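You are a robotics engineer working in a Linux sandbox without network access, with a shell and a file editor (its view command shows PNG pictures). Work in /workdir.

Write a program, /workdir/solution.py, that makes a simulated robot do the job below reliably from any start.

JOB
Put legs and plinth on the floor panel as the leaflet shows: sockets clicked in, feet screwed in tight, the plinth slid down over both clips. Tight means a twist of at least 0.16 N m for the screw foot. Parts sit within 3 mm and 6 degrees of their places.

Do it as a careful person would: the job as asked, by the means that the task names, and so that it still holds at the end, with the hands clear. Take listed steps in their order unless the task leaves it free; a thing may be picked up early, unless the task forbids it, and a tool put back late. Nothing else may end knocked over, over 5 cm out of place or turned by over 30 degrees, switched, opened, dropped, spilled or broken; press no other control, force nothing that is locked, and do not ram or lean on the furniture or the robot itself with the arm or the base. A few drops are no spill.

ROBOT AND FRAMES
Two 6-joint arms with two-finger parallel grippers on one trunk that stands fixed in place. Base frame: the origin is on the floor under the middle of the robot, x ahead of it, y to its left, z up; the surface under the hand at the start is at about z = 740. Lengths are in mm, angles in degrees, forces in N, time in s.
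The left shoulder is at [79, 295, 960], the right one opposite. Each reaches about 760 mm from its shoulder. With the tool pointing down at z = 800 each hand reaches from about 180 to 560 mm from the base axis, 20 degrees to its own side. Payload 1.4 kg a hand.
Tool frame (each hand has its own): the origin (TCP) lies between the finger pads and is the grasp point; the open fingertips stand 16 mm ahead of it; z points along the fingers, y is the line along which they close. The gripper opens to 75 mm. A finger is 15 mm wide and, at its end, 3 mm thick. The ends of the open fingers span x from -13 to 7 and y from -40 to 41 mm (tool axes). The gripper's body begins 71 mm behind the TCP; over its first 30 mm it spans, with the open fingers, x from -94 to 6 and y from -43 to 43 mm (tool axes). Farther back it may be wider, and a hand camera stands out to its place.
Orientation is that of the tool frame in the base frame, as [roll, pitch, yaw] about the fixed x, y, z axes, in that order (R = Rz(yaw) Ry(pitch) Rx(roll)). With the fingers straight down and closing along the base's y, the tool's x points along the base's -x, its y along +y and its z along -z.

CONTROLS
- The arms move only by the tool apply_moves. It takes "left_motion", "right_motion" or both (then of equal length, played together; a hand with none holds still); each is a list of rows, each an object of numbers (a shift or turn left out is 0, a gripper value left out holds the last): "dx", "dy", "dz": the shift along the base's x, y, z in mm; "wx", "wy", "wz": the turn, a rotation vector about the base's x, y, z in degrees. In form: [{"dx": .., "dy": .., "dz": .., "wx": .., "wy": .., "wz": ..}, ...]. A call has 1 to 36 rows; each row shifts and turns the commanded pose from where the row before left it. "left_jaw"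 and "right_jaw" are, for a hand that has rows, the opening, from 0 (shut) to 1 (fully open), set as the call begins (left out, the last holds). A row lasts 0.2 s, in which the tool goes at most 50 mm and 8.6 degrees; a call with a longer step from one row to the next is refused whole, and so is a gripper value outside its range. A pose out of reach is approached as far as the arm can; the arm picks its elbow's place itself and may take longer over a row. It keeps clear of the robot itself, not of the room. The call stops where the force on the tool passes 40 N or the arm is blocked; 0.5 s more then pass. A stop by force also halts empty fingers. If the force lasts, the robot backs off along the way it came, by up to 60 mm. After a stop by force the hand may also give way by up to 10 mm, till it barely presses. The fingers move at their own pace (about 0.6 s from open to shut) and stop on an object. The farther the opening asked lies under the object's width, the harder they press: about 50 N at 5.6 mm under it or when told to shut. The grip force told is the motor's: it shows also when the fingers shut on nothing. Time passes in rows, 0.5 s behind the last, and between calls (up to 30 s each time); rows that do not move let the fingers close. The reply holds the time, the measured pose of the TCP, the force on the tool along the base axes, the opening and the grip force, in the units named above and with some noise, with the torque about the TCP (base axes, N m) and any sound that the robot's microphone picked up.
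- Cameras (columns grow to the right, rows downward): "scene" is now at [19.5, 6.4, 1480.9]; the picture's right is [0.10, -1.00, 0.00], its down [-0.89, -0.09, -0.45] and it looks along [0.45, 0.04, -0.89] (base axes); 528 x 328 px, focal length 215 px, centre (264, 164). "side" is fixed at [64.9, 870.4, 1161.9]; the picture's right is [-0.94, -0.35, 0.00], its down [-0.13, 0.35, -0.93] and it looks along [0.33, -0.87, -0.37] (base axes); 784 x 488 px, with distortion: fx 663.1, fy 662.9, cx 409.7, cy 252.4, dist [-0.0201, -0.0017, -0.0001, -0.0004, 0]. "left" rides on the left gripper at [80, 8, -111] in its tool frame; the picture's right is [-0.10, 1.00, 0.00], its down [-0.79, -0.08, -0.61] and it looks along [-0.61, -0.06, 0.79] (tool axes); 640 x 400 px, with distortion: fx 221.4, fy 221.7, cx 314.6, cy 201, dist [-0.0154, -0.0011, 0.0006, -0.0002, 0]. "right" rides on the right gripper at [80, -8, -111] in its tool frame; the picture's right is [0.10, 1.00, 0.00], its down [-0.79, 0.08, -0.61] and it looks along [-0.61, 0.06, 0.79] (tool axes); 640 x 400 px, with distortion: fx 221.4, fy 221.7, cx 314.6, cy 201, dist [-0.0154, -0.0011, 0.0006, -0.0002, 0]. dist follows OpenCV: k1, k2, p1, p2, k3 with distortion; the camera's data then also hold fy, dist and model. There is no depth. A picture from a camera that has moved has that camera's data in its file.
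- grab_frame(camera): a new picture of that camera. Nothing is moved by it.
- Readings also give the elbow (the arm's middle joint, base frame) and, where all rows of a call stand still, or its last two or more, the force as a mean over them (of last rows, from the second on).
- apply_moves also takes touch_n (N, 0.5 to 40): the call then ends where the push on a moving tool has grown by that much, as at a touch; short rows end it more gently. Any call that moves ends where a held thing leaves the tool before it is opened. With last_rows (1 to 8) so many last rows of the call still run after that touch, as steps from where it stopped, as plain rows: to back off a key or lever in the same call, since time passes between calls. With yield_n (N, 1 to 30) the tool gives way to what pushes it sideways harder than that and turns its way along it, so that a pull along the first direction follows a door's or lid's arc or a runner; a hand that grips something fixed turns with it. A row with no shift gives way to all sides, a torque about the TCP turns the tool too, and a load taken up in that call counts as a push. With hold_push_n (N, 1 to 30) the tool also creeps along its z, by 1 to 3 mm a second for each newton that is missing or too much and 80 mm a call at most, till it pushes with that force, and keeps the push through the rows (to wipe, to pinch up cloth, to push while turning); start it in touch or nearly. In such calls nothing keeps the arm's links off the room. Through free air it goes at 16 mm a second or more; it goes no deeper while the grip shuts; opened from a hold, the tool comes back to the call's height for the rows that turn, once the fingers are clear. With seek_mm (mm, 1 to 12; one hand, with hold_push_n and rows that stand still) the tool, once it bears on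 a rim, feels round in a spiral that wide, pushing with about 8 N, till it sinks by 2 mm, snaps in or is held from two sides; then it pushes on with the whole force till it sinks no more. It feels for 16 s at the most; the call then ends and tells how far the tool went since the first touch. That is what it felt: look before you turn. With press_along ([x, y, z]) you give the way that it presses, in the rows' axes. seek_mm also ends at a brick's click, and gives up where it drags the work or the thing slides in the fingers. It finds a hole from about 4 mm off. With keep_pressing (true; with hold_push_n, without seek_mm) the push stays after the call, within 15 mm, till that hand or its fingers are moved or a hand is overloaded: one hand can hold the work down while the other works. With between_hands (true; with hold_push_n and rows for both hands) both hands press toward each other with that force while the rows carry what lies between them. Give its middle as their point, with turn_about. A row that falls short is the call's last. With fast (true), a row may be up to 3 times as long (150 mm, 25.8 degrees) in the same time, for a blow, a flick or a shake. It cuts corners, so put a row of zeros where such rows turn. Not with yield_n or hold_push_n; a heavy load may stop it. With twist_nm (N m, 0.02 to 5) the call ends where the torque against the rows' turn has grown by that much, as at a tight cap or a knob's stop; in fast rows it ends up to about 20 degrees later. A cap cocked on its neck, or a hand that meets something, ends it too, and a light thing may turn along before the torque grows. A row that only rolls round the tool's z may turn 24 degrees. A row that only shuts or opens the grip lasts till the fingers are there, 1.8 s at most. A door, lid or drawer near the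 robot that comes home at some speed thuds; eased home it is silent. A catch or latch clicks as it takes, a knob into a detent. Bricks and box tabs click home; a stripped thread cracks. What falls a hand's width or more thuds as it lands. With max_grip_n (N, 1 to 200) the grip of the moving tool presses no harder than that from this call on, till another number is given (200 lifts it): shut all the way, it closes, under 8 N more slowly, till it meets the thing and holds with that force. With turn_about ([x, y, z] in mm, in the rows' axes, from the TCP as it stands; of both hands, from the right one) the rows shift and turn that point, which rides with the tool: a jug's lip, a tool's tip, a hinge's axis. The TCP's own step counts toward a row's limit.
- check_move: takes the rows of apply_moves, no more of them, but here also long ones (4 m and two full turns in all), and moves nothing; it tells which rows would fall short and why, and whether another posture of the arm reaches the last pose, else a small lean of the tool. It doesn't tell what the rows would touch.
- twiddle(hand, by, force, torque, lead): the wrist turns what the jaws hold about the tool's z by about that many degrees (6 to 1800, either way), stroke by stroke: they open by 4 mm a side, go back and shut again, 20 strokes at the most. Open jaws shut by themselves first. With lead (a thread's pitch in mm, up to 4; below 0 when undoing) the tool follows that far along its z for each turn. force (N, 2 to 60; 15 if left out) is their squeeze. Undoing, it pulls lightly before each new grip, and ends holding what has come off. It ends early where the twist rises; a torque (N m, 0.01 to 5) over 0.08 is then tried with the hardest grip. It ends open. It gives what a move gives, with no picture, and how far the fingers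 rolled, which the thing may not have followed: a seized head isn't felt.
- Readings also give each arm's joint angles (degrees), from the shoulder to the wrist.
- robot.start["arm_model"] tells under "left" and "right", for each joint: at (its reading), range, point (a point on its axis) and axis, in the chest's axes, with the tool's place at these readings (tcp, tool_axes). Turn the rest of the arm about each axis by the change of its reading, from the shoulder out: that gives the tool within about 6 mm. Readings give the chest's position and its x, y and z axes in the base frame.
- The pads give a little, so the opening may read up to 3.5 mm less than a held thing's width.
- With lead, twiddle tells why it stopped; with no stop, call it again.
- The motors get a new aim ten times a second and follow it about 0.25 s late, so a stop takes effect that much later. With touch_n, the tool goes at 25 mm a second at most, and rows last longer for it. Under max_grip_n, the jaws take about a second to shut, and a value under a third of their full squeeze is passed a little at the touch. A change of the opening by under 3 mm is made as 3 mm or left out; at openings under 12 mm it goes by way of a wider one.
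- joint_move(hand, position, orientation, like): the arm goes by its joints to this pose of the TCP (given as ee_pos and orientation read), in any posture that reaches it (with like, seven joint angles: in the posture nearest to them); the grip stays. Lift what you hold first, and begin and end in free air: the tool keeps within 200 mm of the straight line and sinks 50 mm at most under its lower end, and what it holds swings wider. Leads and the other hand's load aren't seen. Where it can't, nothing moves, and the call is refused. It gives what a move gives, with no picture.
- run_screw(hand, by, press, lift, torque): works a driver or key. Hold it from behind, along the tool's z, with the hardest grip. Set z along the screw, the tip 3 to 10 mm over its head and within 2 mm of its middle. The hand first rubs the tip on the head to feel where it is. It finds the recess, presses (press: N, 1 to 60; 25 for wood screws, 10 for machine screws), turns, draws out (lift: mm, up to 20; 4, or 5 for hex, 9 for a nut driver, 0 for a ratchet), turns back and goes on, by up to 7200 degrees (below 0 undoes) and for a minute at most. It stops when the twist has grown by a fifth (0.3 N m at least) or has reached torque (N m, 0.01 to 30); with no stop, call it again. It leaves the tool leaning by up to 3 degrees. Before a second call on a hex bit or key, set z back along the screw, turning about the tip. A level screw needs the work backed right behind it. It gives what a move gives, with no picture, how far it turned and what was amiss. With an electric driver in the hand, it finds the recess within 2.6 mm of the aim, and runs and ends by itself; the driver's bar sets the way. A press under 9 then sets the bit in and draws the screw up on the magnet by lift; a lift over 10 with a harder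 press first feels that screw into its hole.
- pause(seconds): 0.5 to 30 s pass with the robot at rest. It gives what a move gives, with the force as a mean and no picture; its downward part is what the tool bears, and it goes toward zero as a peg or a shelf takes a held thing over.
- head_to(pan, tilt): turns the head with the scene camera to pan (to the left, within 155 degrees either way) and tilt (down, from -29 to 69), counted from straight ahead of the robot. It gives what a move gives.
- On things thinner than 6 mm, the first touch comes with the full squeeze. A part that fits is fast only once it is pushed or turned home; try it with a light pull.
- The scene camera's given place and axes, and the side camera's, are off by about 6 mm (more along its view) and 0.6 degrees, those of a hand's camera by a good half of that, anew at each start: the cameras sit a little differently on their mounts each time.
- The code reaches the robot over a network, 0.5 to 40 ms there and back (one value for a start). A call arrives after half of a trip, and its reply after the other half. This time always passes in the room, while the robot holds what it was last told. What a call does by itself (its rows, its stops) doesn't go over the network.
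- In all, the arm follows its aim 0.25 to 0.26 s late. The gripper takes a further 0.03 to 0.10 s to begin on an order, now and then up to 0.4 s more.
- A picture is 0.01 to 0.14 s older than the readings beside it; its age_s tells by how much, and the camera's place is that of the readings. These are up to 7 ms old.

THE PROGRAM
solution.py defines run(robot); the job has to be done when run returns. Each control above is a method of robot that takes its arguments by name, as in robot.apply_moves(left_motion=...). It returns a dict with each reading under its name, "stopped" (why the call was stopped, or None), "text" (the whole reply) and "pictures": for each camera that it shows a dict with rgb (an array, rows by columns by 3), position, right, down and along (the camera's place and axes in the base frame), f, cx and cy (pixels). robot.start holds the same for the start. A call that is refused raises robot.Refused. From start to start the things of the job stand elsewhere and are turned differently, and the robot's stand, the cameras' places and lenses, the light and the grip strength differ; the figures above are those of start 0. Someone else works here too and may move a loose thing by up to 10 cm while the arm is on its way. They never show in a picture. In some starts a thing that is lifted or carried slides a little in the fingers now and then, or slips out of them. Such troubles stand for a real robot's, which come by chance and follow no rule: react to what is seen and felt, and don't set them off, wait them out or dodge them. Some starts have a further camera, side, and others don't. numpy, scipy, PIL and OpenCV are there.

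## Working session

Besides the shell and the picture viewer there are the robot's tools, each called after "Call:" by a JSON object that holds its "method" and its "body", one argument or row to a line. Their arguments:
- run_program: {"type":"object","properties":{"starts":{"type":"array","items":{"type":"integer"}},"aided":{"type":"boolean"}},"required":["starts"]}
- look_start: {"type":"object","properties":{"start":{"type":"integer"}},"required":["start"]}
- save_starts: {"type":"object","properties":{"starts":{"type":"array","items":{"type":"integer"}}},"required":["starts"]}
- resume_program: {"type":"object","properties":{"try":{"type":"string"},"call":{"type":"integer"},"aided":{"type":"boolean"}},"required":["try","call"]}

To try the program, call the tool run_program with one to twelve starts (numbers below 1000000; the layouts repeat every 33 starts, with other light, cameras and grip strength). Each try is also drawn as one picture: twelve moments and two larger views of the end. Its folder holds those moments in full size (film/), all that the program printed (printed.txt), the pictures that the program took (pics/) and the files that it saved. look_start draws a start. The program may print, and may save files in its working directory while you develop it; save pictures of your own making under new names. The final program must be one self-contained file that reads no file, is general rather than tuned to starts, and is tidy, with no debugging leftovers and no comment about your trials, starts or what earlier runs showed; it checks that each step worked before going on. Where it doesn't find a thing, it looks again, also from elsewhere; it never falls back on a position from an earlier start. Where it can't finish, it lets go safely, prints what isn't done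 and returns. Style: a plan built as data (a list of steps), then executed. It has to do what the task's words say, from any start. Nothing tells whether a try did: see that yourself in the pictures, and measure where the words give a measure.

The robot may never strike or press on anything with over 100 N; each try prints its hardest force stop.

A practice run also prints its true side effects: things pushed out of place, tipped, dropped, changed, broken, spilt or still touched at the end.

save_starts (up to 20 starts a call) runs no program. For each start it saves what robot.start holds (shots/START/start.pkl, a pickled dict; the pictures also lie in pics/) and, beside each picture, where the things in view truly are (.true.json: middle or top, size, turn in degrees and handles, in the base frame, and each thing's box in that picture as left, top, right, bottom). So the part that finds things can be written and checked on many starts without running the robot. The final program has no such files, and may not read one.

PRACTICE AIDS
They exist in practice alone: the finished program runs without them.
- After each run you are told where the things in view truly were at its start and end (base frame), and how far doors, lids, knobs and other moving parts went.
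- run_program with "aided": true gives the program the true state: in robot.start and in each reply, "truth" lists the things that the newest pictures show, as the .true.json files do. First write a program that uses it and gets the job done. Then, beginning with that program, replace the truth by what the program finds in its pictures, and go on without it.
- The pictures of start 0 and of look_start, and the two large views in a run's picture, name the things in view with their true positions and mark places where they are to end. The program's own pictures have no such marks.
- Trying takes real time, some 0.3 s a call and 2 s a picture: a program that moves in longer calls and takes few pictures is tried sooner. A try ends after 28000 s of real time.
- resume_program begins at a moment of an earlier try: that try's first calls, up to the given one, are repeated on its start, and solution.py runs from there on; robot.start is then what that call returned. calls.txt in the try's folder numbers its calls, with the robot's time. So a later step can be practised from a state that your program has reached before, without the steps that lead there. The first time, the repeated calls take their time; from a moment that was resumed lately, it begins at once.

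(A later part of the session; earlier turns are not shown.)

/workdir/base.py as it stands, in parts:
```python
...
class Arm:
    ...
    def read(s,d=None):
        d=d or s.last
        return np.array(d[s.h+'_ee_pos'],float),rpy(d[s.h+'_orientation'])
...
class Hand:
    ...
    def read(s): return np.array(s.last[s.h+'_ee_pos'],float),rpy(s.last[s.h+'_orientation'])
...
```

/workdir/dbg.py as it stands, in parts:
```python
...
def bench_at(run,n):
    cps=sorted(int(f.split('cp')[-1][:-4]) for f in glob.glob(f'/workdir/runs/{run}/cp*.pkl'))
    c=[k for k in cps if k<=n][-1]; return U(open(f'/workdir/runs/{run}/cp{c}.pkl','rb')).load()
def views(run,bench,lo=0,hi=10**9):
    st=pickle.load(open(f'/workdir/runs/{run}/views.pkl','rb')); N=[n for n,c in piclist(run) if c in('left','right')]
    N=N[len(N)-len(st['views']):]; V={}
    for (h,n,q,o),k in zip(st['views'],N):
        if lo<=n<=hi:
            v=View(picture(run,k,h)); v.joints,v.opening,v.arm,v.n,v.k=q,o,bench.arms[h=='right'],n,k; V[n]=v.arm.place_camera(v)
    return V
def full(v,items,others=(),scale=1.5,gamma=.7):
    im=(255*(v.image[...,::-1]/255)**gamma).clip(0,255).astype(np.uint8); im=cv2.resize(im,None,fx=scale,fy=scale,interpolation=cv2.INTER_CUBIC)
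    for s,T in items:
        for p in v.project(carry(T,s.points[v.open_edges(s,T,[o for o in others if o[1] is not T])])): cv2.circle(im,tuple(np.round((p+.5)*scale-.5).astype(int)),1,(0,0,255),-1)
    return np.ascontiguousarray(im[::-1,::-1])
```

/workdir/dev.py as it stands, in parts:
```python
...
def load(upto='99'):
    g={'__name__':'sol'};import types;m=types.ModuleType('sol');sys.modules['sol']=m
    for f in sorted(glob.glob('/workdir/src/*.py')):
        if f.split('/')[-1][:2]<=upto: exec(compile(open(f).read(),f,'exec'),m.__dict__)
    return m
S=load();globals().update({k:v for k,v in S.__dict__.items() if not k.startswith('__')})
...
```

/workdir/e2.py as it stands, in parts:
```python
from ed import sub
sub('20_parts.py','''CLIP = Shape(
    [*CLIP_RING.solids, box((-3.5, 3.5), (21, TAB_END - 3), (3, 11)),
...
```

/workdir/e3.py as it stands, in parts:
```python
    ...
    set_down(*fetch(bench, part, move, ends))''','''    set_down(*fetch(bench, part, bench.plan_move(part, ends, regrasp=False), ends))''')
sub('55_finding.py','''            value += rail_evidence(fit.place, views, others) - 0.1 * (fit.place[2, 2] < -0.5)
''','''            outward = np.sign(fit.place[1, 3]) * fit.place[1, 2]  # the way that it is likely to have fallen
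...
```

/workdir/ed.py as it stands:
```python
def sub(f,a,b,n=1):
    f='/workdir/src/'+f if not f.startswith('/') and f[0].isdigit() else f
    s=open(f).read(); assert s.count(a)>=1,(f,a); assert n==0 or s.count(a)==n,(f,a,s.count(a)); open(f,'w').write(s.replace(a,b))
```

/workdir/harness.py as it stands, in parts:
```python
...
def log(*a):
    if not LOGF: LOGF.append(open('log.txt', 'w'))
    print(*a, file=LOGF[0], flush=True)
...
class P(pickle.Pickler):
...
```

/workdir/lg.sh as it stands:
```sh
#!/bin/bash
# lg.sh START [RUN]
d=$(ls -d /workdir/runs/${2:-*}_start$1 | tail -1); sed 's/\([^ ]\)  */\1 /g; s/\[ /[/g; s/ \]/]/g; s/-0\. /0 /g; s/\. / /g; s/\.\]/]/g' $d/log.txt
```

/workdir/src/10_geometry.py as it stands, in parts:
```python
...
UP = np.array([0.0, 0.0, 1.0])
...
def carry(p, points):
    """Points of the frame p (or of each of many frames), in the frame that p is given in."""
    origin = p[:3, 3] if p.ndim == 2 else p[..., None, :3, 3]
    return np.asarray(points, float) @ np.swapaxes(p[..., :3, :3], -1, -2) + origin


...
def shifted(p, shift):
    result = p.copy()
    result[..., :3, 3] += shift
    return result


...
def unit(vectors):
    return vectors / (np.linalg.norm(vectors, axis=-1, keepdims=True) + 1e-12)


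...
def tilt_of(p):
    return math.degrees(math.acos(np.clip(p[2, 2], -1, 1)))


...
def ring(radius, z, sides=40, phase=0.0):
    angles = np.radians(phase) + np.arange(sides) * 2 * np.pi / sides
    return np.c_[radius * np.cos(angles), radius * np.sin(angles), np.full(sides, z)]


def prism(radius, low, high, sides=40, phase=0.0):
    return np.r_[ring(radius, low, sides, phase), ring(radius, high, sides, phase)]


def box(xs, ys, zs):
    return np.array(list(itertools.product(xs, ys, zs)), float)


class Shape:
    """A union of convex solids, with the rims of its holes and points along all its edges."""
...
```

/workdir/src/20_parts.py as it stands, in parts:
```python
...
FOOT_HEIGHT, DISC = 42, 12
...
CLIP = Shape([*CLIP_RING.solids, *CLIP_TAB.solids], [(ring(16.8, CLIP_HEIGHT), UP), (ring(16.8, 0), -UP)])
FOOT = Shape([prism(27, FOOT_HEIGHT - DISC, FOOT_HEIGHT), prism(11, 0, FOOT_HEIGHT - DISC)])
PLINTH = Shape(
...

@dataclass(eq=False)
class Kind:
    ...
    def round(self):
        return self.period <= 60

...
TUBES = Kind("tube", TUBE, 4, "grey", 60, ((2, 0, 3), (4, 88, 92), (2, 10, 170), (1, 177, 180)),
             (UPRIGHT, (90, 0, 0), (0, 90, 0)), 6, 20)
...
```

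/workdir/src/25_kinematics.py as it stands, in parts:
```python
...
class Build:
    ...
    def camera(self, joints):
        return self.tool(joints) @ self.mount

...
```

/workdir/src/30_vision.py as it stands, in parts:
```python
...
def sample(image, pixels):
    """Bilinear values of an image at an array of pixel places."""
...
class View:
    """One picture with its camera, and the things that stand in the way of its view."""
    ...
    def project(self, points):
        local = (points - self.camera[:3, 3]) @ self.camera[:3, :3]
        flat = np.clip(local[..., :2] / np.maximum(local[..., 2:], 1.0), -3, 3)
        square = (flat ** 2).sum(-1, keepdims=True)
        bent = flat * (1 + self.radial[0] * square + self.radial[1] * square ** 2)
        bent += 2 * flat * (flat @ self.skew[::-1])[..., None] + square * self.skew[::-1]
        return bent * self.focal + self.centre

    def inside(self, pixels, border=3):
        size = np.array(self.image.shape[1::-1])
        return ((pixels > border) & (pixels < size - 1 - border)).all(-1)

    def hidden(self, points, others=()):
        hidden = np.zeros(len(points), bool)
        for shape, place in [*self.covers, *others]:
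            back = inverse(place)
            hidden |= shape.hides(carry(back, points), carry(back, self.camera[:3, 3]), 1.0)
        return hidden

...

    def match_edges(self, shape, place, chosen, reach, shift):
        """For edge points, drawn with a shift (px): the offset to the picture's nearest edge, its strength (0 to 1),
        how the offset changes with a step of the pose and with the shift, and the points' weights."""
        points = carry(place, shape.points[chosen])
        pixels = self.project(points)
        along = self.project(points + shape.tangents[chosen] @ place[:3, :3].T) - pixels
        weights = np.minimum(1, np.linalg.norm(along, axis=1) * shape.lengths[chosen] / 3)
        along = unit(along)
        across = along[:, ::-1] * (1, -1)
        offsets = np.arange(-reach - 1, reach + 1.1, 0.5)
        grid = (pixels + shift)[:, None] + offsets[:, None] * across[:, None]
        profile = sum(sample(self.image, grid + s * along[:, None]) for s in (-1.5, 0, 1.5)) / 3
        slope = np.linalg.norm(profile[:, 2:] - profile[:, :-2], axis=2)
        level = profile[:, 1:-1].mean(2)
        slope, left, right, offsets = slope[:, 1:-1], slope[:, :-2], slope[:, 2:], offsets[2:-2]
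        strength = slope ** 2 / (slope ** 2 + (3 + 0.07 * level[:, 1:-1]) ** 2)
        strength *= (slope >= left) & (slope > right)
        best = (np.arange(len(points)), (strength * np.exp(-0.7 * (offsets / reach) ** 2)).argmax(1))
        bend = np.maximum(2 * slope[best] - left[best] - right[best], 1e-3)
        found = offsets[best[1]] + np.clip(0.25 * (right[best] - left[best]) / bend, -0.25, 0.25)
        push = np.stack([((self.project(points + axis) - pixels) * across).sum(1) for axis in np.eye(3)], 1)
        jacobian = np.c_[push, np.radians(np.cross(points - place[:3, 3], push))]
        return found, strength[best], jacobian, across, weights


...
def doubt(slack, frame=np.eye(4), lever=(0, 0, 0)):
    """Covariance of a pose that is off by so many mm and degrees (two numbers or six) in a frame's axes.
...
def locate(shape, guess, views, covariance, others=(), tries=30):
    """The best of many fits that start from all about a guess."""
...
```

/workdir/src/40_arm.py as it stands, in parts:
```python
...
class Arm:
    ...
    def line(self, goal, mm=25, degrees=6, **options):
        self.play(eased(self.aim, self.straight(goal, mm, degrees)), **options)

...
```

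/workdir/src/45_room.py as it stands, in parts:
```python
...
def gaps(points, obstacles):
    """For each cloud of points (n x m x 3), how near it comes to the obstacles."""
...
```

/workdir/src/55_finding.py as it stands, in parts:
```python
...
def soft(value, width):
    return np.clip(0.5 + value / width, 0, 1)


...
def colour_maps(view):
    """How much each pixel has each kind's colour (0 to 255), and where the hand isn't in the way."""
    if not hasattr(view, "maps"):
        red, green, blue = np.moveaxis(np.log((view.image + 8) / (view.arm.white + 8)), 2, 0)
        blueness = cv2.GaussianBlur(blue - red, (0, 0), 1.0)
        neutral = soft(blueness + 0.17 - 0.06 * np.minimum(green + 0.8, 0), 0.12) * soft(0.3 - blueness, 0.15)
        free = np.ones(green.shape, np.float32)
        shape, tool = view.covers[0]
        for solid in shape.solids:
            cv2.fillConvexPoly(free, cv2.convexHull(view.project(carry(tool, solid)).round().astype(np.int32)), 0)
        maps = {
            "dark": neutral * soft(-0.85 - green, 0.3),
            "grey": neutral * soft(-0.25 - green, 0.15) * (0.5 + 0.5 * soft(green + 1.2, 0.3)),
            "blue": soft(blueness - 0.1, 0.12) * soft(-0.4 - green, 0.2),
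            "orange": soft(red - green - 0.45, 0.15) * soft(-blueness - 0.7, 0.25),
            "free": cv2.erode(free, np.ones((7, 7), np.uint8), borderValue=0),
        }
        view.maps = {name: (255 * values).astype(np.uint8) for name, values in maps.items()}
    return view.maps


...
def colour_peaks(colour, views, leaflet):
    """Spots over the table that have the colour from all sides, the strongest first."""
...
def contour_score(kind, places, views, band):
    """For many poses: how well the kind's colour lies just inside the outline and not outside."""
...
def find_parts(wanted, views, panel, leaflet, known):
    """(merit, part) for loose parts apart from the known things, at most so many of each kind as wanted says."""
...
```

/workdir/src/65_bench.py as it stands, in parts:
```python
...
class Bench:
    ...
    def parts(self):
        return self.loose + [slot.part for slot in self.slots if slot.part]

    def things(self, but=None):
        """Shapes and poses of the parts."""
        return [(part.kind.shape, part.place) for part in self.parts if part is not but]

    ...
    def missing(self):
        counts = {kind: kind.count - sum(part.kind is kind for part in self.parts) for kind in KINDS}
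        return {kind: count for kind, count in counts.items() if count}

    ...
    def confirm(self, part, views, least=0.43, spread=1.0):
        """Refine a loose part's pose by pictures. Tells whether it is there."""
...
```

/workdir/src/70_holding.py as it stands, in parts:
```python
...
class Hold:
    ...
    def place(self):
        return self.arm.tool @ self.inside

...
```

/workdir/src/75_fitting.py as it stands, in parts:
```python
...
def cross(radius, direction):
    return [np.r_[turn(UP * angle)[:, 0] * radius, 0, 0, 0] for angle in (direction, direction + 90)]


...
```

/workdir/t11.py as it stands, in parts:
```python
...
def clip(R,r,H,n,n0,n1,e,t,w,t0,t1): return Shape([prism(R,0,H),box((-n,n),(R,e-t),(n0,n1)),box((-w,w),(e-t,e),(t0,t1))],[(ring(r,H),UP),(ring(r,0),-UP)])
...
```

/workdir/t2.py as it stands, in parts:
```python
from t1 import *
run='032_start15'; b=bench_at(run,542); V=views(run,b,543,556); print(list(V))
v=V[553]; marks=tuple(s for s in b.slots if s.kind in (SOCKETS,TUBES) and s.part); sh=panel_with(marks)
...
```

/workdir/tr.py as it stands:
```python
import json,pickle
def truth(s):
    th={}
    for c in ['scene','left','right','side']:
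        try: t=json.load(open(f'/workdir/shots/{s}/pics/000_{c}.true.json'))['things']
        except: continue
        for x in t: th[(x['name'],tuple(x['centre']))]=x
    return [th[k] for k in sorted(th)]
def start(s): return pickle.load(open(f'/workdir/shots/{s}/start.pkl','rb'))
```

View /workdir/v/a.png

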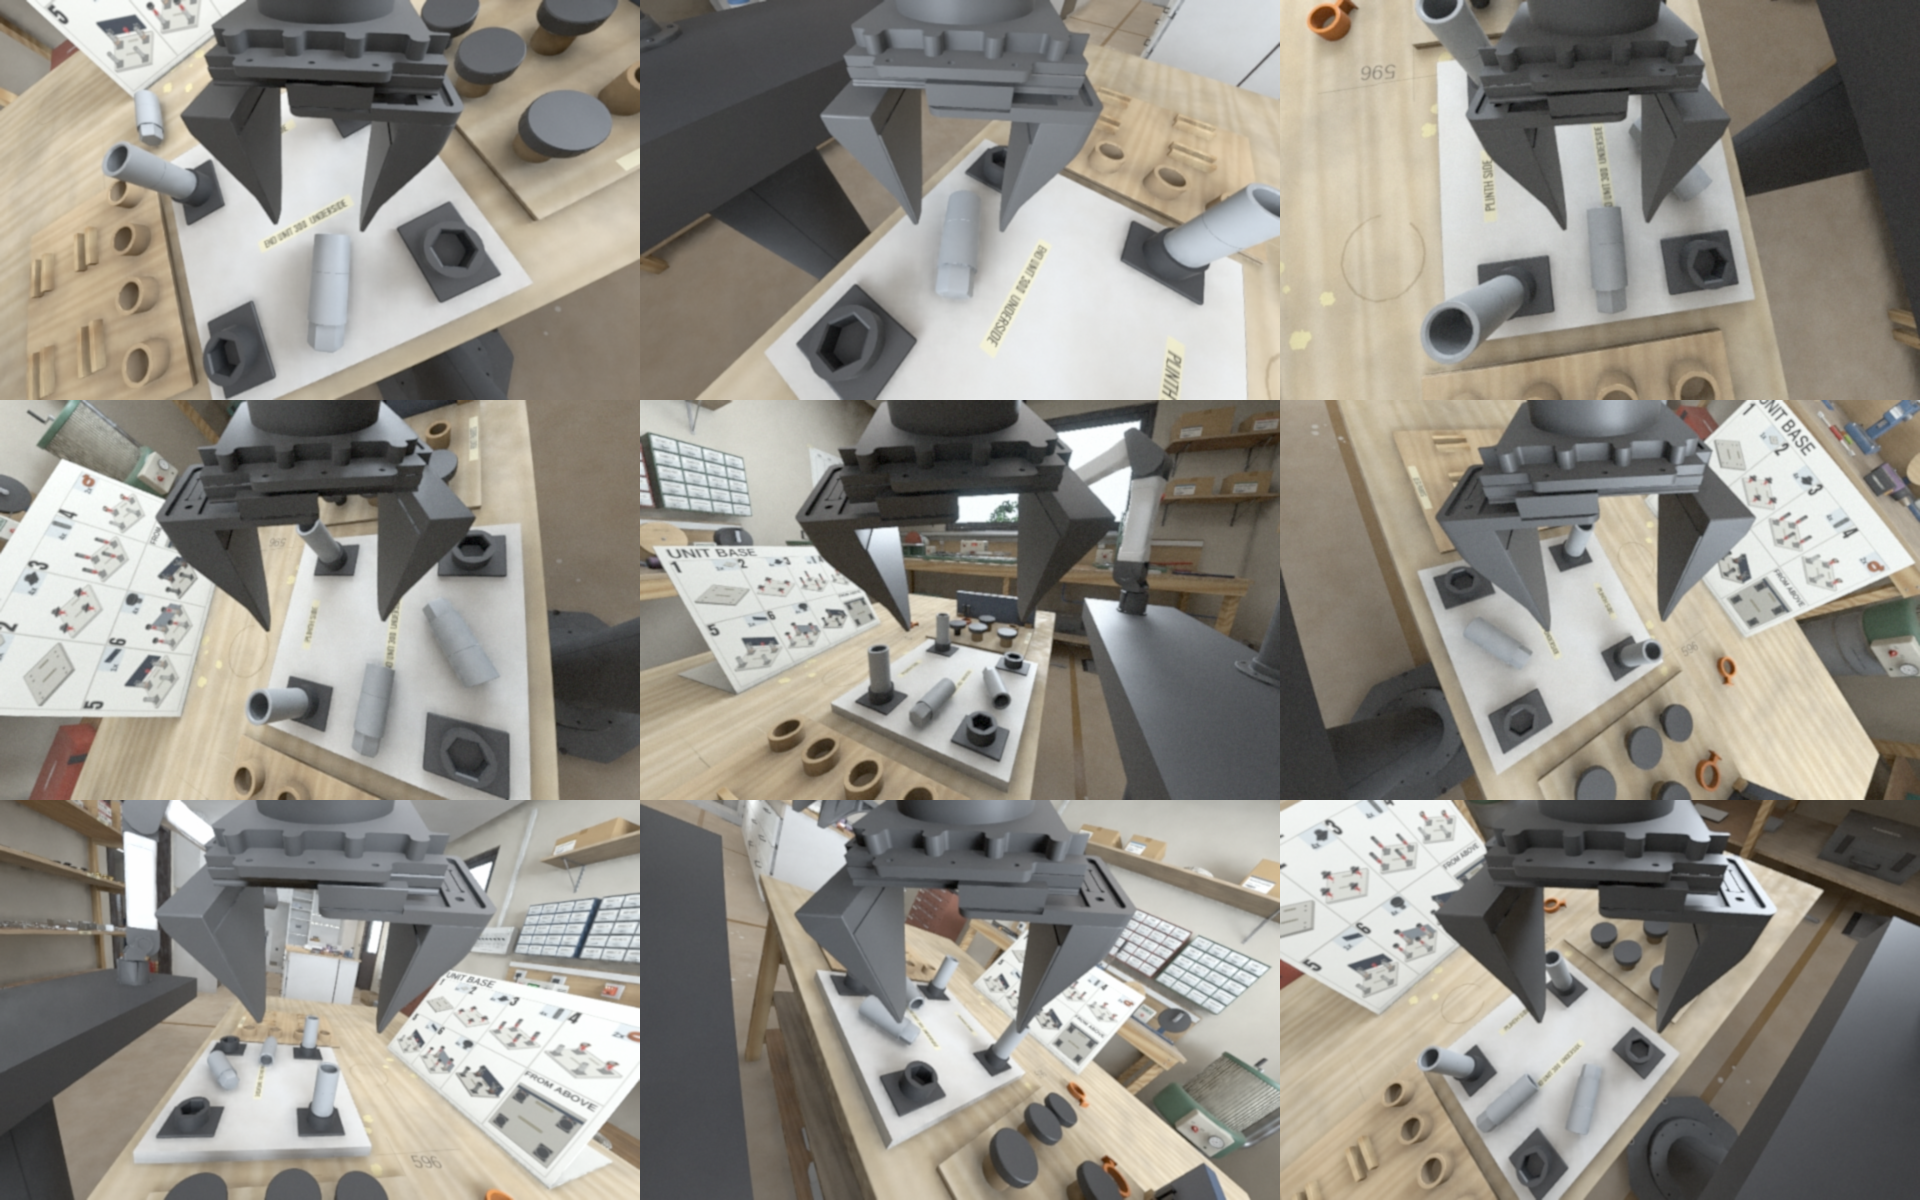

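```bash
cd /workdir && python3 - <<'E'
from dbg import *
import re
# colour statistics of tubes (lying on the panel or standing) and of the panel around
rows=[]
def stat(v,pts,others):
    px=v.project(pts); ok=v.inside(px)&~v.hidden(pts,others)
    if ok.sum()<3: return np.zeros((0,3))
    c=np.log((sample(v.image,px[ok])+8)/(v.arm.white+8)); return c
import matplotlib; matplotlib.use('Agg'); import matplotlib.pyplot as plt
cases=[('037_start17',419),('037_start13',300),('037_start20',400),('037_start9',300),('032_start24',400),('032_start15',300),('030_start2',300),('037_start7',250)]
fig,ax=plt.subplots(2,4,figsize=(20,10))
for (run,n),a in zip(cases,ax.flat):
    try:
        cps=sorted(int(f.split('cp')[-1][:-4]) for f in glob.glob(f'runs/{run}/cp*.pkl'))
        if run=='037_start17': b=bench_at(run,466); V=views(run,b,420,466)
        else: b=bench_at(run,cps[1]); V=views(run,b,0,cps[1])
    except Exception as e: print(run,e); continue
    T=[];P=[];W=[]
    for v in V.values():
        for p in b.parts:
            if p.kind is TUBES and np.linalg.norm(v.camera[:3,3]-p.place[:3,3])<400:
                loc=np.concatenate([ring(16.5,z,16) for z in (30,45,60,75)]); nrm=unit(loc*(1,1,0))@p.place[:3,:3].T; pts=carry(p.place,loc)
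                front=(unit(v.camera[:3,3]-pts)*nrm).sum(1)>0.5
                if front.any(): T.append(stat(v,pts[front]+2*nrm[front],b.things(p)))
        pts=carry(b.panel,box(range(-135,136,15),range(-135,136,15),(0,))); pts=pts[gaps(pts[:,None],b.things())>6]; P.append(stat(v,pts,b.things()))
    T=np.concatenate(T);P=np.concatenate(P)
    a.plot(P[:,1],P[:,2]-P[:,0],'k.',ms=2);a.plot(T[:,1],T[:,2]-T[:,0],'r.',ms=2);a.set_xlim(-1.3,.4);a.set_ylim(-.3,.3);a.set_title(run);a.grid()
plt.tight_layout();plt.savefig('v/a.png',dpi=70)
E
```

```text
Traceback (most recent call last):
  File "<stdin>", line 9, in <module>
ModuleNotFoundError: No module named 'matplotlib'
```

View /workdir/v/a.png

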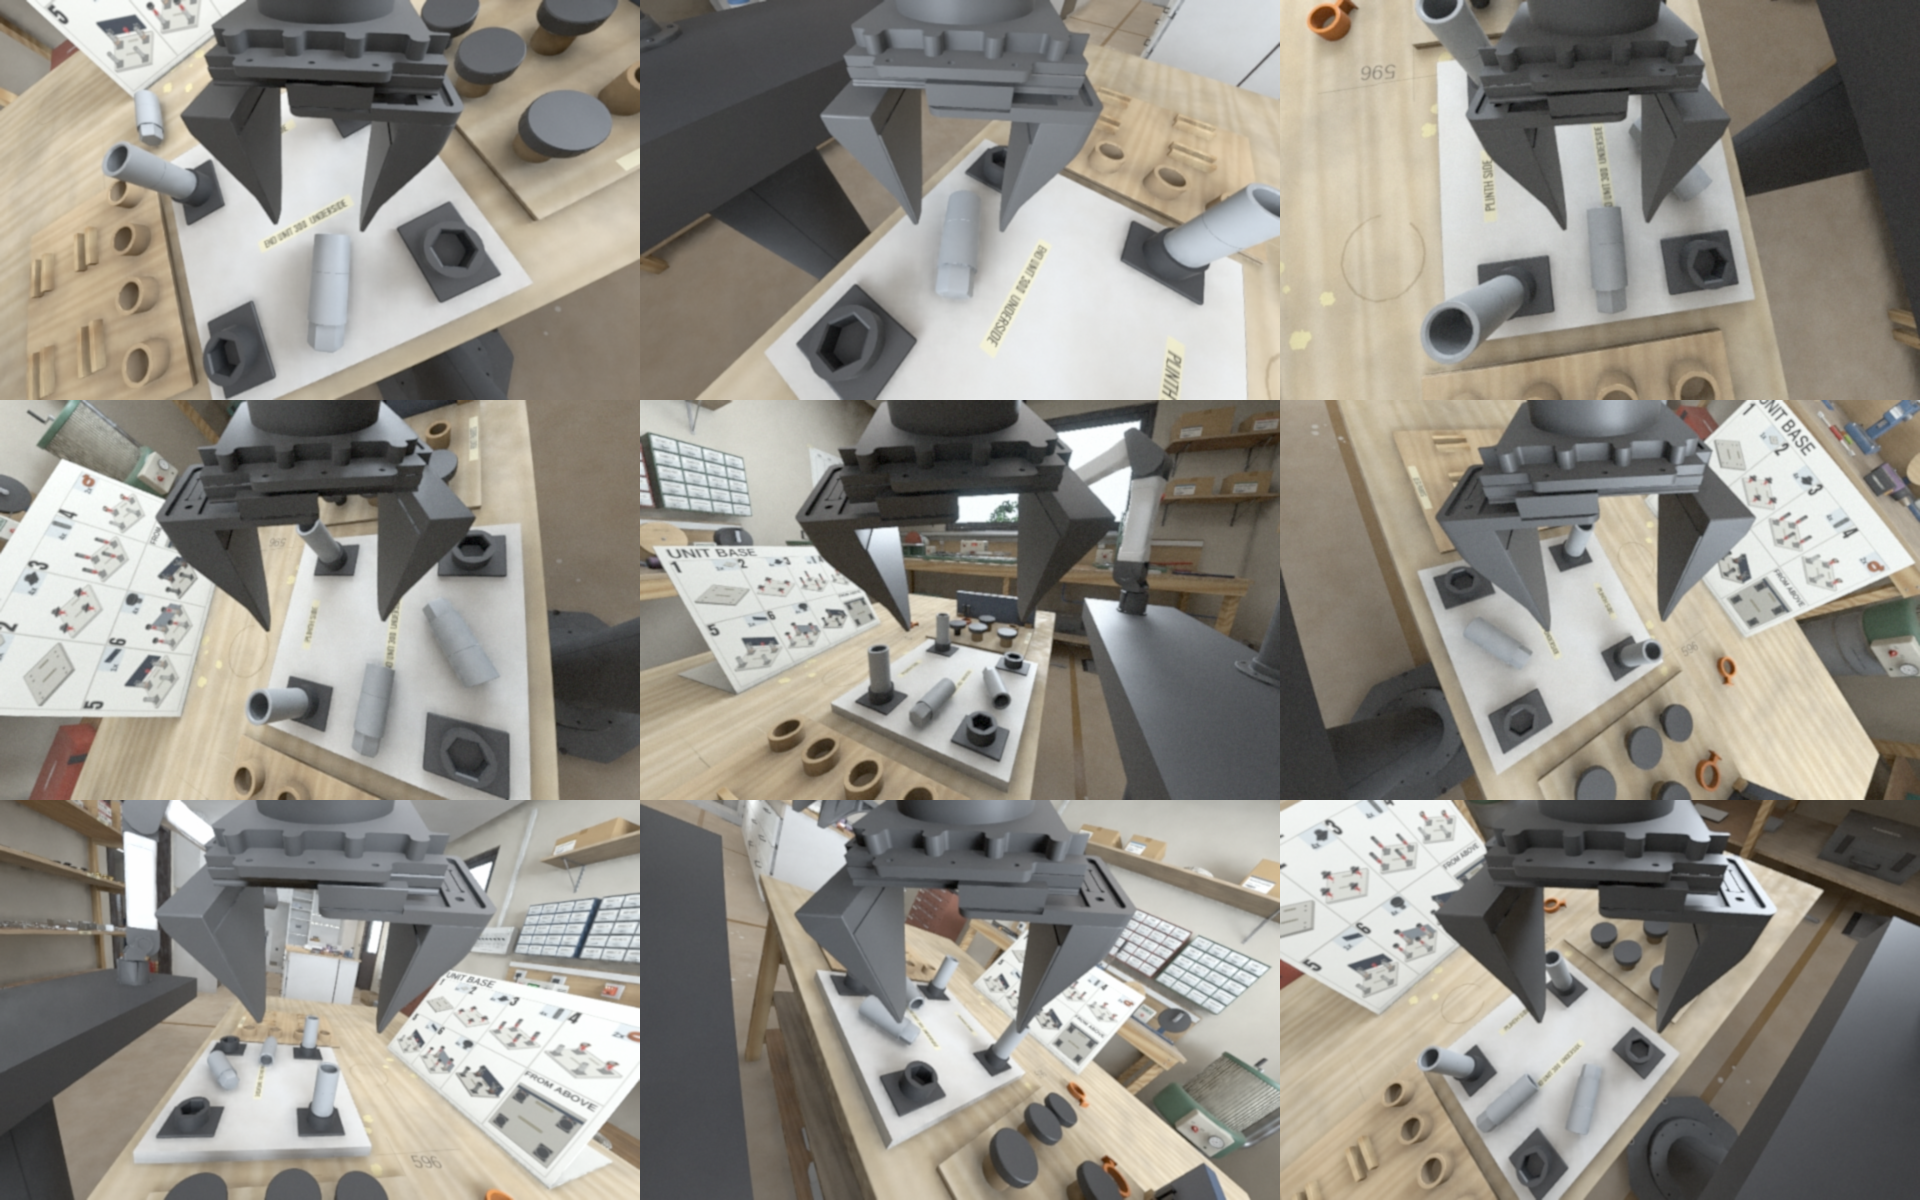

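```bash
cd /workdir && cat > cs.py <<'E'
from dbg import *
def stat(v,pts,others):
    px=v.project(pts); ok=v.inside(px)&~v.hidden(pts,others)
    if ok.sum()<3: return np.zeros((0,3))
    return np.log((sample(v.image,px[ok])+8)/(v.arm.white+8))
cases=[('037_start17',419),('037_start13',300),('037_start20',400),('037_start9',300),('032_start24',400),('032_start15',300),('030_start2',300),('037_start7',250)]
L=[]
for run,n in cases:
    try:
        cps=sorted(int(f.split('cp')[-1][:-4]) for f in glob.glob(f'runs/{run}/cp*.pkl'))
        if run=='037_start17': b=bench_at(run,466); V=views(run,b,420,466)
        else: b=bench_at(run,cps[1]); V=views(run,b,0,cps[1])
    except Exception as e: print(run,e); continue
    T=[];P=[]
    for v in V.values():
        for p in b.parts:
            if p.kind is TUBES and np.linalg.norm(v.camera[:3,3]-p.place[:3,3])<400:
                loc=np.concatenate([ring(16.5,z,16) for z in (30,45,60,75)]); nrm=unit(loc*(1,1,0))@p.place[:3,:3].T; pts=carry(p.place,loc)
                front=(unit(v.camera[:3,3]-pts)*nrm).sum(1)>0.5
                if front.any(): T.append(stat(v,pts[front],b.things(p)))
        pts=carry(b.panel,box(range(-135,136,15),range(-135,136,15),(0,))); pts=pts[gaps(pts[:,None],b.things())>6]; P.append(stat(v,pts,b.things()))
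    im=np.full((300,425,3),255,np.uint8)
    X=lambda g:int((g+1.3)*250); Y=lambda bl:int(150-bl*500)
    for g in (-1,-.5,-.25,0): cv2.line(im,(X(g),0),(X(g),299),(200,200,200))
    for bl in (-.2,-.1,0,.1,.2): cv2.line(im,(0,Y(bl)),(425,Y(bl)),(200,200,200) if bl else (0,200,0))
    for A,c in((P,(0,0,0)),(T,(0,0,255))):
        for r,g,bl in np.concatenate(A): cv2.circle(im,(X(g),Y(bl-r)),0,c,-1)
    cv2.putText(im,run,(5,15),0,.5,(255,0,0)); L.append(im)
mos(L,4)
E
python3 cs.py
```

```text
(no output)
```

View /workdir/v/a.png

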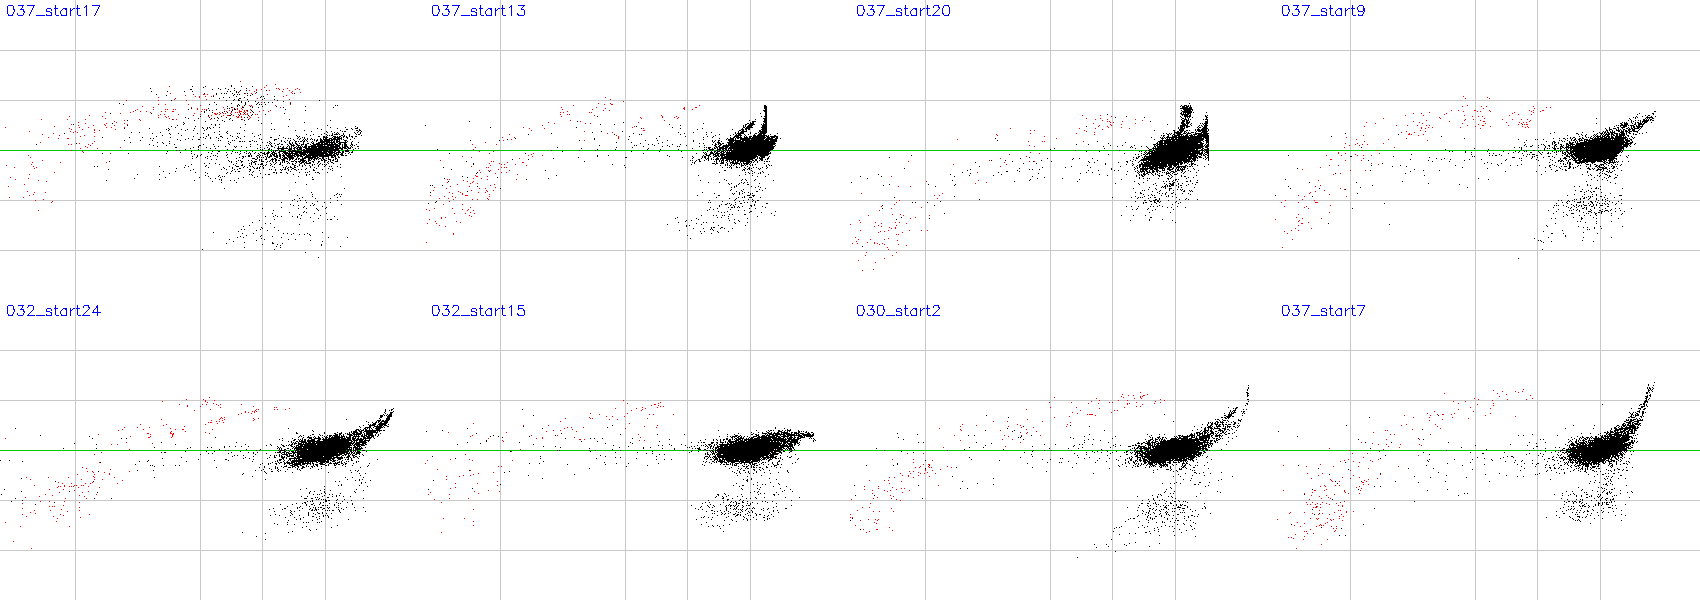

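```bash
cd /workdir && python3 - <<'E'
from ed import sub
sub('55_finding.py','''"grey": neutral * soft(-0.25 - green, 0.15) * (0.5 + 0.5 * soft(green + 1.2, 0.3)),''','''"grey": neutral * soft(3 * blueness.clip(0) - green - 0.33, 0.15) * (0.5 + 0.5 * soft(green + 1.2, 0.3)),''')
sub('20_parts.py','''FOOT = Shape([prism(27, FOOT_HEIGHT - DISC, FOOT_HEIGHT), prism(11, 0, FOOT_HEIGHT - DISC)])''','''FOOT = Shape([prism(27, FOOT_HEIGHT - DISC, FOOT_HEIGHT), np.r_[ring(9, 0), prism(11.7, 2.7, FOOT_HEIGHT - DISC)]])''')
E
cat > es.py <<'E'
from dbg import *
import inspect,textwrap
src=open('src/30_vision.py').read()
a=src.index('    def match_edges'); body=textwrap.dedent(src[a:src.index('@dataclass')])
def variant(th,chroma):
    s=body.replace('(3 + 0.07 * level[:, 1:-1])',th).replace('slope = np.linalg.norm(profile[:, 2:] - profile[:, :-2], axis=2)',f'd = profile[:, 2:] - profile[:, :-2]; m = d.mean(2, keepdims=True); slope = np.linalg.norm(m + (d - m) * {chroma}, axis=2)')
    g=dict(S.__dict__); exec(s,g); return g['match_edges']
VAR=eval(sys.argv[1])
D=pickle.load(open('ih.pkl','rb'))[::3]
C=[]
for r in D:
    b=bench_at(r['run'],r['cp']); v=views(r['run'],b,r['conf'][0],r['conf'][0])[r['conf'][0]]; p=b.parts[r['index']]; b.confirm(p,[v]); C.append((p.kind.name,p.kind,p.place,v,b.things(p)))
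for cp,n in ((347,347),(324,327),(324,329),(419,416)):
    b=bench_at('037_start17',cp); v=views('037_start17',b,n,n)[n]; p=min((p for p in b.loose if p.kind is TUBES),key=lambda p:p.place[0,3]); b.confirm(p,[v],0); C.append(('white',TUBES,p.place,v,b.things(p)))
for th,ch in VAR:
    View.match_edges=variant(th,ch); R={}
    for name,kind,place,v,others in C:
        sl=doubt((4,4,2.5,3,3,6),place)
        def val(f): return f.support, f.support+0.3*np.clip(contour_score(kind,f.place[None],[v],2.5)[0],0,.5)
        t=val(locate(kind.shape,place,[v],sl,others,5))
        fwd=unit(np.array([*(place[:2,3]-v.camera[:2,3]),0])); side=np.cross(UP,fwd)
        fs=[locate(kind.shape,shifted(place,d),[v],sl,others,10) for d in (side*45,-side*45,-fwd*45)]
        f=max((val(f) for f in fs if f.seen>15),key=lambda x:x[1],default=(0,0))
        R.setdefault(name,[]).append((*t,*f))
    print(th,ch)
    for k,x in R.items():
        x=np.array(x); print('   ',k,len(x),'true min/med',x[:,:2].min(0),np.median(x[:,:2],0),'false med/max',np.median(x[:,2:],0),x[:,2:].max(0),flush=True)
E
python3 es.py "[('(3+0.07*level[:,1:-1])',1),('(3+0.04*level[:,1:-1])',1)]" > o1.txt & python3 es.py "[('(3+0.07*level[:,1:-1])',2.5),('(3+0.06*np.minimum(level[:,1:-1],110))',1.5)]"; wait; cat o1.txt
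```

```text
(3+0.07*level[:,1:-1]) 2.5
    socket 21 true min/med [0.49 0.64] [0.6  0.75] false med/max [0.13 0.16] [0.24 0.28]
    tube 20 true min/med [0.47 0.62] [0.65 0.8 ] false med/max [0.17 0.2 ] [0.28 0.38]
    clip 11 true min/med [0.66 0.78] [0.72 0.87] false med/max [0.12 0.13] [0.17 0.18]
    foot 10 true min/med [0.65 0.8 ] [0.74 0.89] false med/max [0.15 0.17] [0.18 0.2 ]
    white 4 true min/med [0.33 0.48] [0.51 0.66] false med/max [0.15 0.18] [0.28 0.32]
(3+0.06*np.minimum(level[:,1:-1],110)) 1.5
    socket 21 true min/med [0.49 0.64] [0.59 0.74] false med/max [0.14 0.17] [0.24 0.29]
    tube 20 true min/med [0.52 0.64] [0.64 0.79] false med/max [0.17 0.21] [0.3  0.36]
    clip 11 true min/med [0.65 0.79] [0.72 0.87] false med/max [0.12 0.14] [0.2 0.2]
    foot 10 true min/med [0.65 0.8 ] [0.73 0.88] false med/max [0.17 0.18] [0.21 0.23]
    white 4 true min/med [0.37 0.52] [0.56 0.71] false med/max [0.18 0.21] [0.21 0.3 ]
(3+0.07*level[:,1:-1]) 1
    socket 21 true min/med [0.48 0.63] [0.57 0.72] false med/max [0.12 0.16] [0.22 0.27]
    tube 20 true min/med [0.41 0.56] [0.6  0.75] false med/max [0.16 0.2 ] [0.28 0.35]
    clip 11 true min/med [0.58 0.73] [0.68 0.82] false med/max [0.11 0.12] [0.17 0.17]
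    foot 10 true min/med [0.64 0.79] [0.72 0.87] false med/max [0.14 0.16] [0.17 0.19]
    white 4 true min/med [0.28 0.43] [0.48 0.63] false med/max [0.14 0.18] [0.29 0.33]
(3+0.04*level[:,1:-1]) 1
    socket 21 true min/med [0.51 0.66] [0.6  0.75] false med/max [0.15 0.19] [0.25 0.3 ]
    tube 20 true min/med [0.5  0.65] [0.65 0.8 ] false med/max [0.19 0.22] [0.28 0.37]
    clip 11 true min/med [0.63 0.78] [0.73 0.88] false med/max [0.13 0.15] [0.17 0.19]
    foot 10 true min/med [0.66 0.81] [0.74 0.89] false med/max [0.19 0.2 ] [0.22 0.24]
    white 4 true min/med [0.37 0.52] [0.57 0.72] false med/max [0.17 0.21] [0.23 0.32]
```

```bash
cd /workdir && python3 - <<'E'
from ed import sub
sub('30_vision.py','''        level = profile[:, 1:-1].mean(2)
''','''        level = np.minimum(profile[:, 2:-2].mean(2), 110)
''')
sub('30_vision.py','(3 + 0.07 * level[:, 1:-1])','(3 + 0.06 * level)')
E
cat pe.py; python3 - <<'E'
from dbg import *
run='037_start17'
for cp,lo,hi in ((395,348,386),(466,420,457),(491,492,530)):
    b=bench_at(run,cp); V=views(run,b,lo,hi)
    b.loose=[p for p in b.loose if not(p.kind is TUBES and p.place[0,3]<400)]
    print(b.missing().values(),[p.round() for p in colour_peaks('grey',list(V.values()),b.leaflet)[:6]])
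    print([(round(m,2),p.place[:3,3].round(),tilt_of(p.place)) for m,p in find_parts(b.missing(),list(V.values()),b.panel,b.leaflet,b.things())])
E
```

```text
import os; os.environ['OMP_NUM_THREADS']='1'; os.environ['OPENBLAS_NUM_THREADS']='1'
from dbg import *
import tr,multiprocessing as mp
cv2.setNumThreads(1)
DS={int(d.split('start')[1]):d.split('/')[-1] for p in('024','025','026') for d in glob.glob(f'/workdir/runs/{p}_start*') if int(d.split('start')[1])<33}
def data(s):
    run=DS[s]; cps=sorted(int(f.split('cp')[-1][:-4]) for f in glob.glob(f'/workdir/runs/{run}/cp*.pkl'))
    b=bench_at(run,cps[1]); V=list(views(run,b,0,cps[1]).values())[:28]; b.loose=[]
    b.leaflet=find_leaflet(View(picture(run,[n for n,c in piclist(run) if c=='scene'][0],'scene')),b.panel)
    T=tr.truth(s); off=b.panel[:3,3]-[*[t for t in T if 'panel' in t['name']][0]['centre'][:2],758]
    return b,V,[t for t in T if 'panel' not in t['name']],off
def compare(s,found,T,off):
    out=[];used=set()
    for merit,fit in found:
        kind=fit.kind
        m=carry(fit.place,kind.middle)-off; c=[(np.linalg.norm(m-t['centre']),k) for k,t in enumerate(T) if t['name'].endswith(kind.name)]
        d,k=min(c); t=T[k]; tl=tilt_of(fit.place); dy=wrapped(heading(fit.place[:,0])-t['yaw']-180*(kind in(CLIPS,PLINTHS)),360 if kind in(CLIPS,PLINTHS) else 180) if not kind.round and t['tilt']<50 else 0
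        if d<25: used.add(k)
        bad=d>7.5 or abs(tl-t['tilt'])>7 or abs(dy)>9
        out.append((bad,f"{'FALSE' if d>=25 else 'BAD' if bad else 'ok'} {kind.name} {m.round()} d{(m-t['centre']).round()} tilt {tl:.0f}/{t['tilt']} dy{dy:.0f} m{merit:.2f}",merit))
    out+=[(True,f"MISSED {t['name']} {t['centre']} t{t['tilt']}",9) for k,t in enumerate(T) if k not in used]
    return out
def one(s):
    t=time.time(); b,V,T,off=data(s)
    found=find_parts(b.missing(),V,b.panel,b.leaflet,[]); o=compare(s,found,T,off)
    pickle.dump([(f.kind.name,f.place,m) for m,f in found],open(f'v/found{s}.pkl','wb'))
    return f'{s} ({time.time()-t:.0f}s) weak {np.array(sorted(m for bad,_,m in o if not bad and m<.97))}'+''.join('\n   '+x for bad,x,_ in o if bad)
if __name__=='__main__':
    for r in mp.Pool(2).imap(one,[int(a) for a in sys.argv[1:]] or sorted(DS)): print(r,flush=True)
dict_values([1]) [array([348.,  46., 761.]), array([502., -52., 803.]), array([502., 151., 803.]), array([698., 207., 747.]), array([320., 193., 761.]), array([ 369., -178.,  789.])]
[(np.float64(1.02), array([363.,  12., 774.]), 89.55877727215245)]
dict_values([1]) [array([341.,  53., 761.]), array([411., 130., 775.]), array([502., -52., 803.]), array([502., 151., 803.]), array([ 523., -178.,  789.]), array([ 460., -171.,  789.])]
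[(np.float64(0.99), array([360.,  13., 772.]), 89.77072179623903)]
dict_values([1]) [array([341.,  60., 761.]), array([502., -52., 803.]), array([509., 151., 789.]), array([327., 158., 803.]), array([ 523., -185.,  789.]), array([ 369., -171.,  789.])]
[(np.float64(0.8), array([360.,  26., 781.]), 106.6711518856894)]
```

```bash
cd /workdir && (python3 pe.py > pe_out.txt 2>&1 &) ; ./lg.sh 7 037 | grep -n "SETBACK\|!!" | grep -v snap | cut -c1-170 | head -20; ./lg.sh 7 037 | grep -B12 -A1 "doesn't sit" | cut -c1-230 | grep -v "plan_move\|choose\|stir"
```

```text
202:SETBACK clip 1 doesn't sit as it should
233:SETBACK clip 2 doesn't sit as it should
256:SETBACK the plinth didn't stay where it was set down
279:SETBACK no way was found to bring a plinth to its place
302:SETBACK no way was found to bring a plinth to its place
325:SETBACK no way was found to bring a plinth to its place
348:SETBACK no way was found to bring a plinth to its place
371:SETBACK no way was found to bring a plinth to its place
 confirm #332 True clip<[332.5 42.7 756] y61 t1> 0.71/137[-3 2 -2 0 0 0] 0.72/138[0 0 0 0 0 0] 0.56/139[0 0 0 0 0 0] 0.56/141[0 0 0 0 1 1] TRUE d[-1 -4 -2] y-119 t0
 take #338 o40.3 e[-1.7 0.6 1.6 0.2 0.7 0.3] tool [-4 20 21] (12s)
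 lift_off #340 0.27/176[0 1 0 0 3 0] 0.54/183[0 0 0 0 0 0] 0.58/134[0 0 0 0 0 0] 0.55/134[0 0 0 0 0 0] TRUE d[0 -3 -2] y-118 t1
 sight #342 0.55/186[0 0 0 0 0 0] 0.57/135[0 0 0 0 0 0] 0.57/137[0 0 0 0 0 0] P0.72/339[-1 1 -1 0 0 0] e[2 -4.1 91.1 0.9 -0.5 -0.1] F[0.3 0.6 -0.1]
 sight #344 0.59/185[0 0 0 0 0 0] 0.62/134[0 0 0 0 -1 1] 0.61/137[0 0 1 1 0 0] P0.73/383[1 1 0 0 0 0] e[-0.9 -4.1 76.7 -0.1 -0.1 -0.1] F[0.5 0.4 -0.6]
 sight #348 0.65/177[0 0 0 0 0 0] 0.67/134[0 0 1 0 -1 0] 0.71/127[0 0 1 0 -1 1] P0.71/406[-1 -1 0 0 0 0] e[-2.1 -1.6 64.3 0.1 0.8 -0.1] F[-0.8 0.1 -0.1]
 work_down #354 True e[1.1 2.3 -0.8 0.1 0.3 0.1] F[0 0.8 2.1] (52s)
 sight #355 0.53/86[0 0 -1 -1 1 0] 0.77/32[0 0 0 -1 1 0] 0.76/32[0 0 0 -1 1 0] P0.66/467[-1 -1 0 0 -1 0] e[0 -0.4 -1.6 -0.1 0.8 -1.2] F[0 0.8 2.1]
 sits #361 False clip 1 0.50/78[0 1 -1 -1 0 -3] 0.53/74[0 0 -2 0 1 -1] 0.75/33[0 0 0 0 0 0] 0.77/33[0 0 0 0 0 0] TRUE d[3 -3 0] y91 t1
 confirm #361 True clip<[491.8 150.6 783] y-95 t1> 0.50/83[-1 -4 -1 0 1 -4] 0.51/81[0 0 -1 0 1 0] 0.78/33[0 0 0 0 0 0] 0.71/35[0 0 0 0 0 0] TRUE d[3 -3 -2] y91 t1
SETBACK clip 1 doesn't sit as it should
== put in clip 1 #361 t=668.8 real=1100
--
 sight #390 0.65/118[0 0 0 0 0 0] 0.67/107[0 0 0 0 0 1] P0.53/491[-1 0 0 0 0 0] P0.53/491[-1 0 0 0 0 0] e[3.4 0.2 85.5 -0.5 1 0.5] F[0.3 1.5 0.9]
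 sight #392 0.59/131[0 0 0 0 0 2] 0.66/107[0 0 0 0 0 1] P0.53/486[0 0 1 0 0 0] P0.53/485[0 0 1 0 0 0] e[1.2 0 77.2 0 0.1 0.1] F[0.3 0.2 0.7]
 sight #397 0.59/85[0 0 0 0 0 0] 0.57/100[0 0 0 0 0 3] 0.61/77[0 0 0 0 0 0] P0.58/470[-1 0 1 0 0 0] e[-3.4 -1.2 55.8 -0.5 0.7 0.4] F[0.7 -0.1 -1.1]
 work_down #404 True e[4.1 1.7 0.3 0.6 -1.7 -0.2] F[0.6 0.2 0] (67s)
 sight #405 0.81/54[0 0 0 0 0 0] 0.82/53[0 0 0 0 0 0] 0.82/41[0 0 0 0 0 0] P0.57/407[-1 0 1 0 0 0] e[0.4 -0.1 -0.5 0.4 -2.1 -15.4] F[0.6 0.2 0]
 sight #407 0.82/35[0 0 0 0 1 0] 0.81/33[0 0 0 0 0 0] P0.53/403[0 0 1 0 0 0] P0.53/403[0 0 1 0 0 0] e[0.4 0.4 -0.6 0.3 -2.4 -10.3] F[1.7 1.2 2.6]
 sight #409 0.75/33[0 0 0 0 0 0] 0.75/33[0 0 0 0 0 0] P0.52/408[1 -2 1 0 0 0] P0.52/408[1 -2 1 0 0 0] e[0.2 0.6 -1.1 0.2 -1.3 -5.5] F[-0.3 0.1 4.4]
 sight #411 0.75/42[0 0 0 0 0 0] 0.73/43[0 0 0 0 0 0] P0.54/403[-1 1 1 0 0 0] P0.54/403[-1 1 1 0 0 0] e[0 0.3 -0.7 0.1 -1.4 -0.7] F[1.4 0.5 0.4]
 sits #417 False clip 2 0.43/88[0 1 -2 -1 1 8] 0.61/50[0 0 0 -1 0 0] 0.62/49[0 0 0 -1 0 0] 0.51/75[0 0 0 -1 0 -4] TRUE d[2 -8 1] y104 t0
 confirm #417 True clip<[491.8 -61.7 784.7] y-78 t3> 0.53/88[-2 -1 -1 -3 1 13] 0.54/43[0 0 0 0 0 0] 0.50/73[0 0 0 0 0 0] 0.40/81[0 0 0 -1 0 -2] TRUE d[3 -6 1] y104 t0
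SETBACK clip 2 doesn't sit as it should
== put in clip 2 #417 t=766.3 real=1322
```

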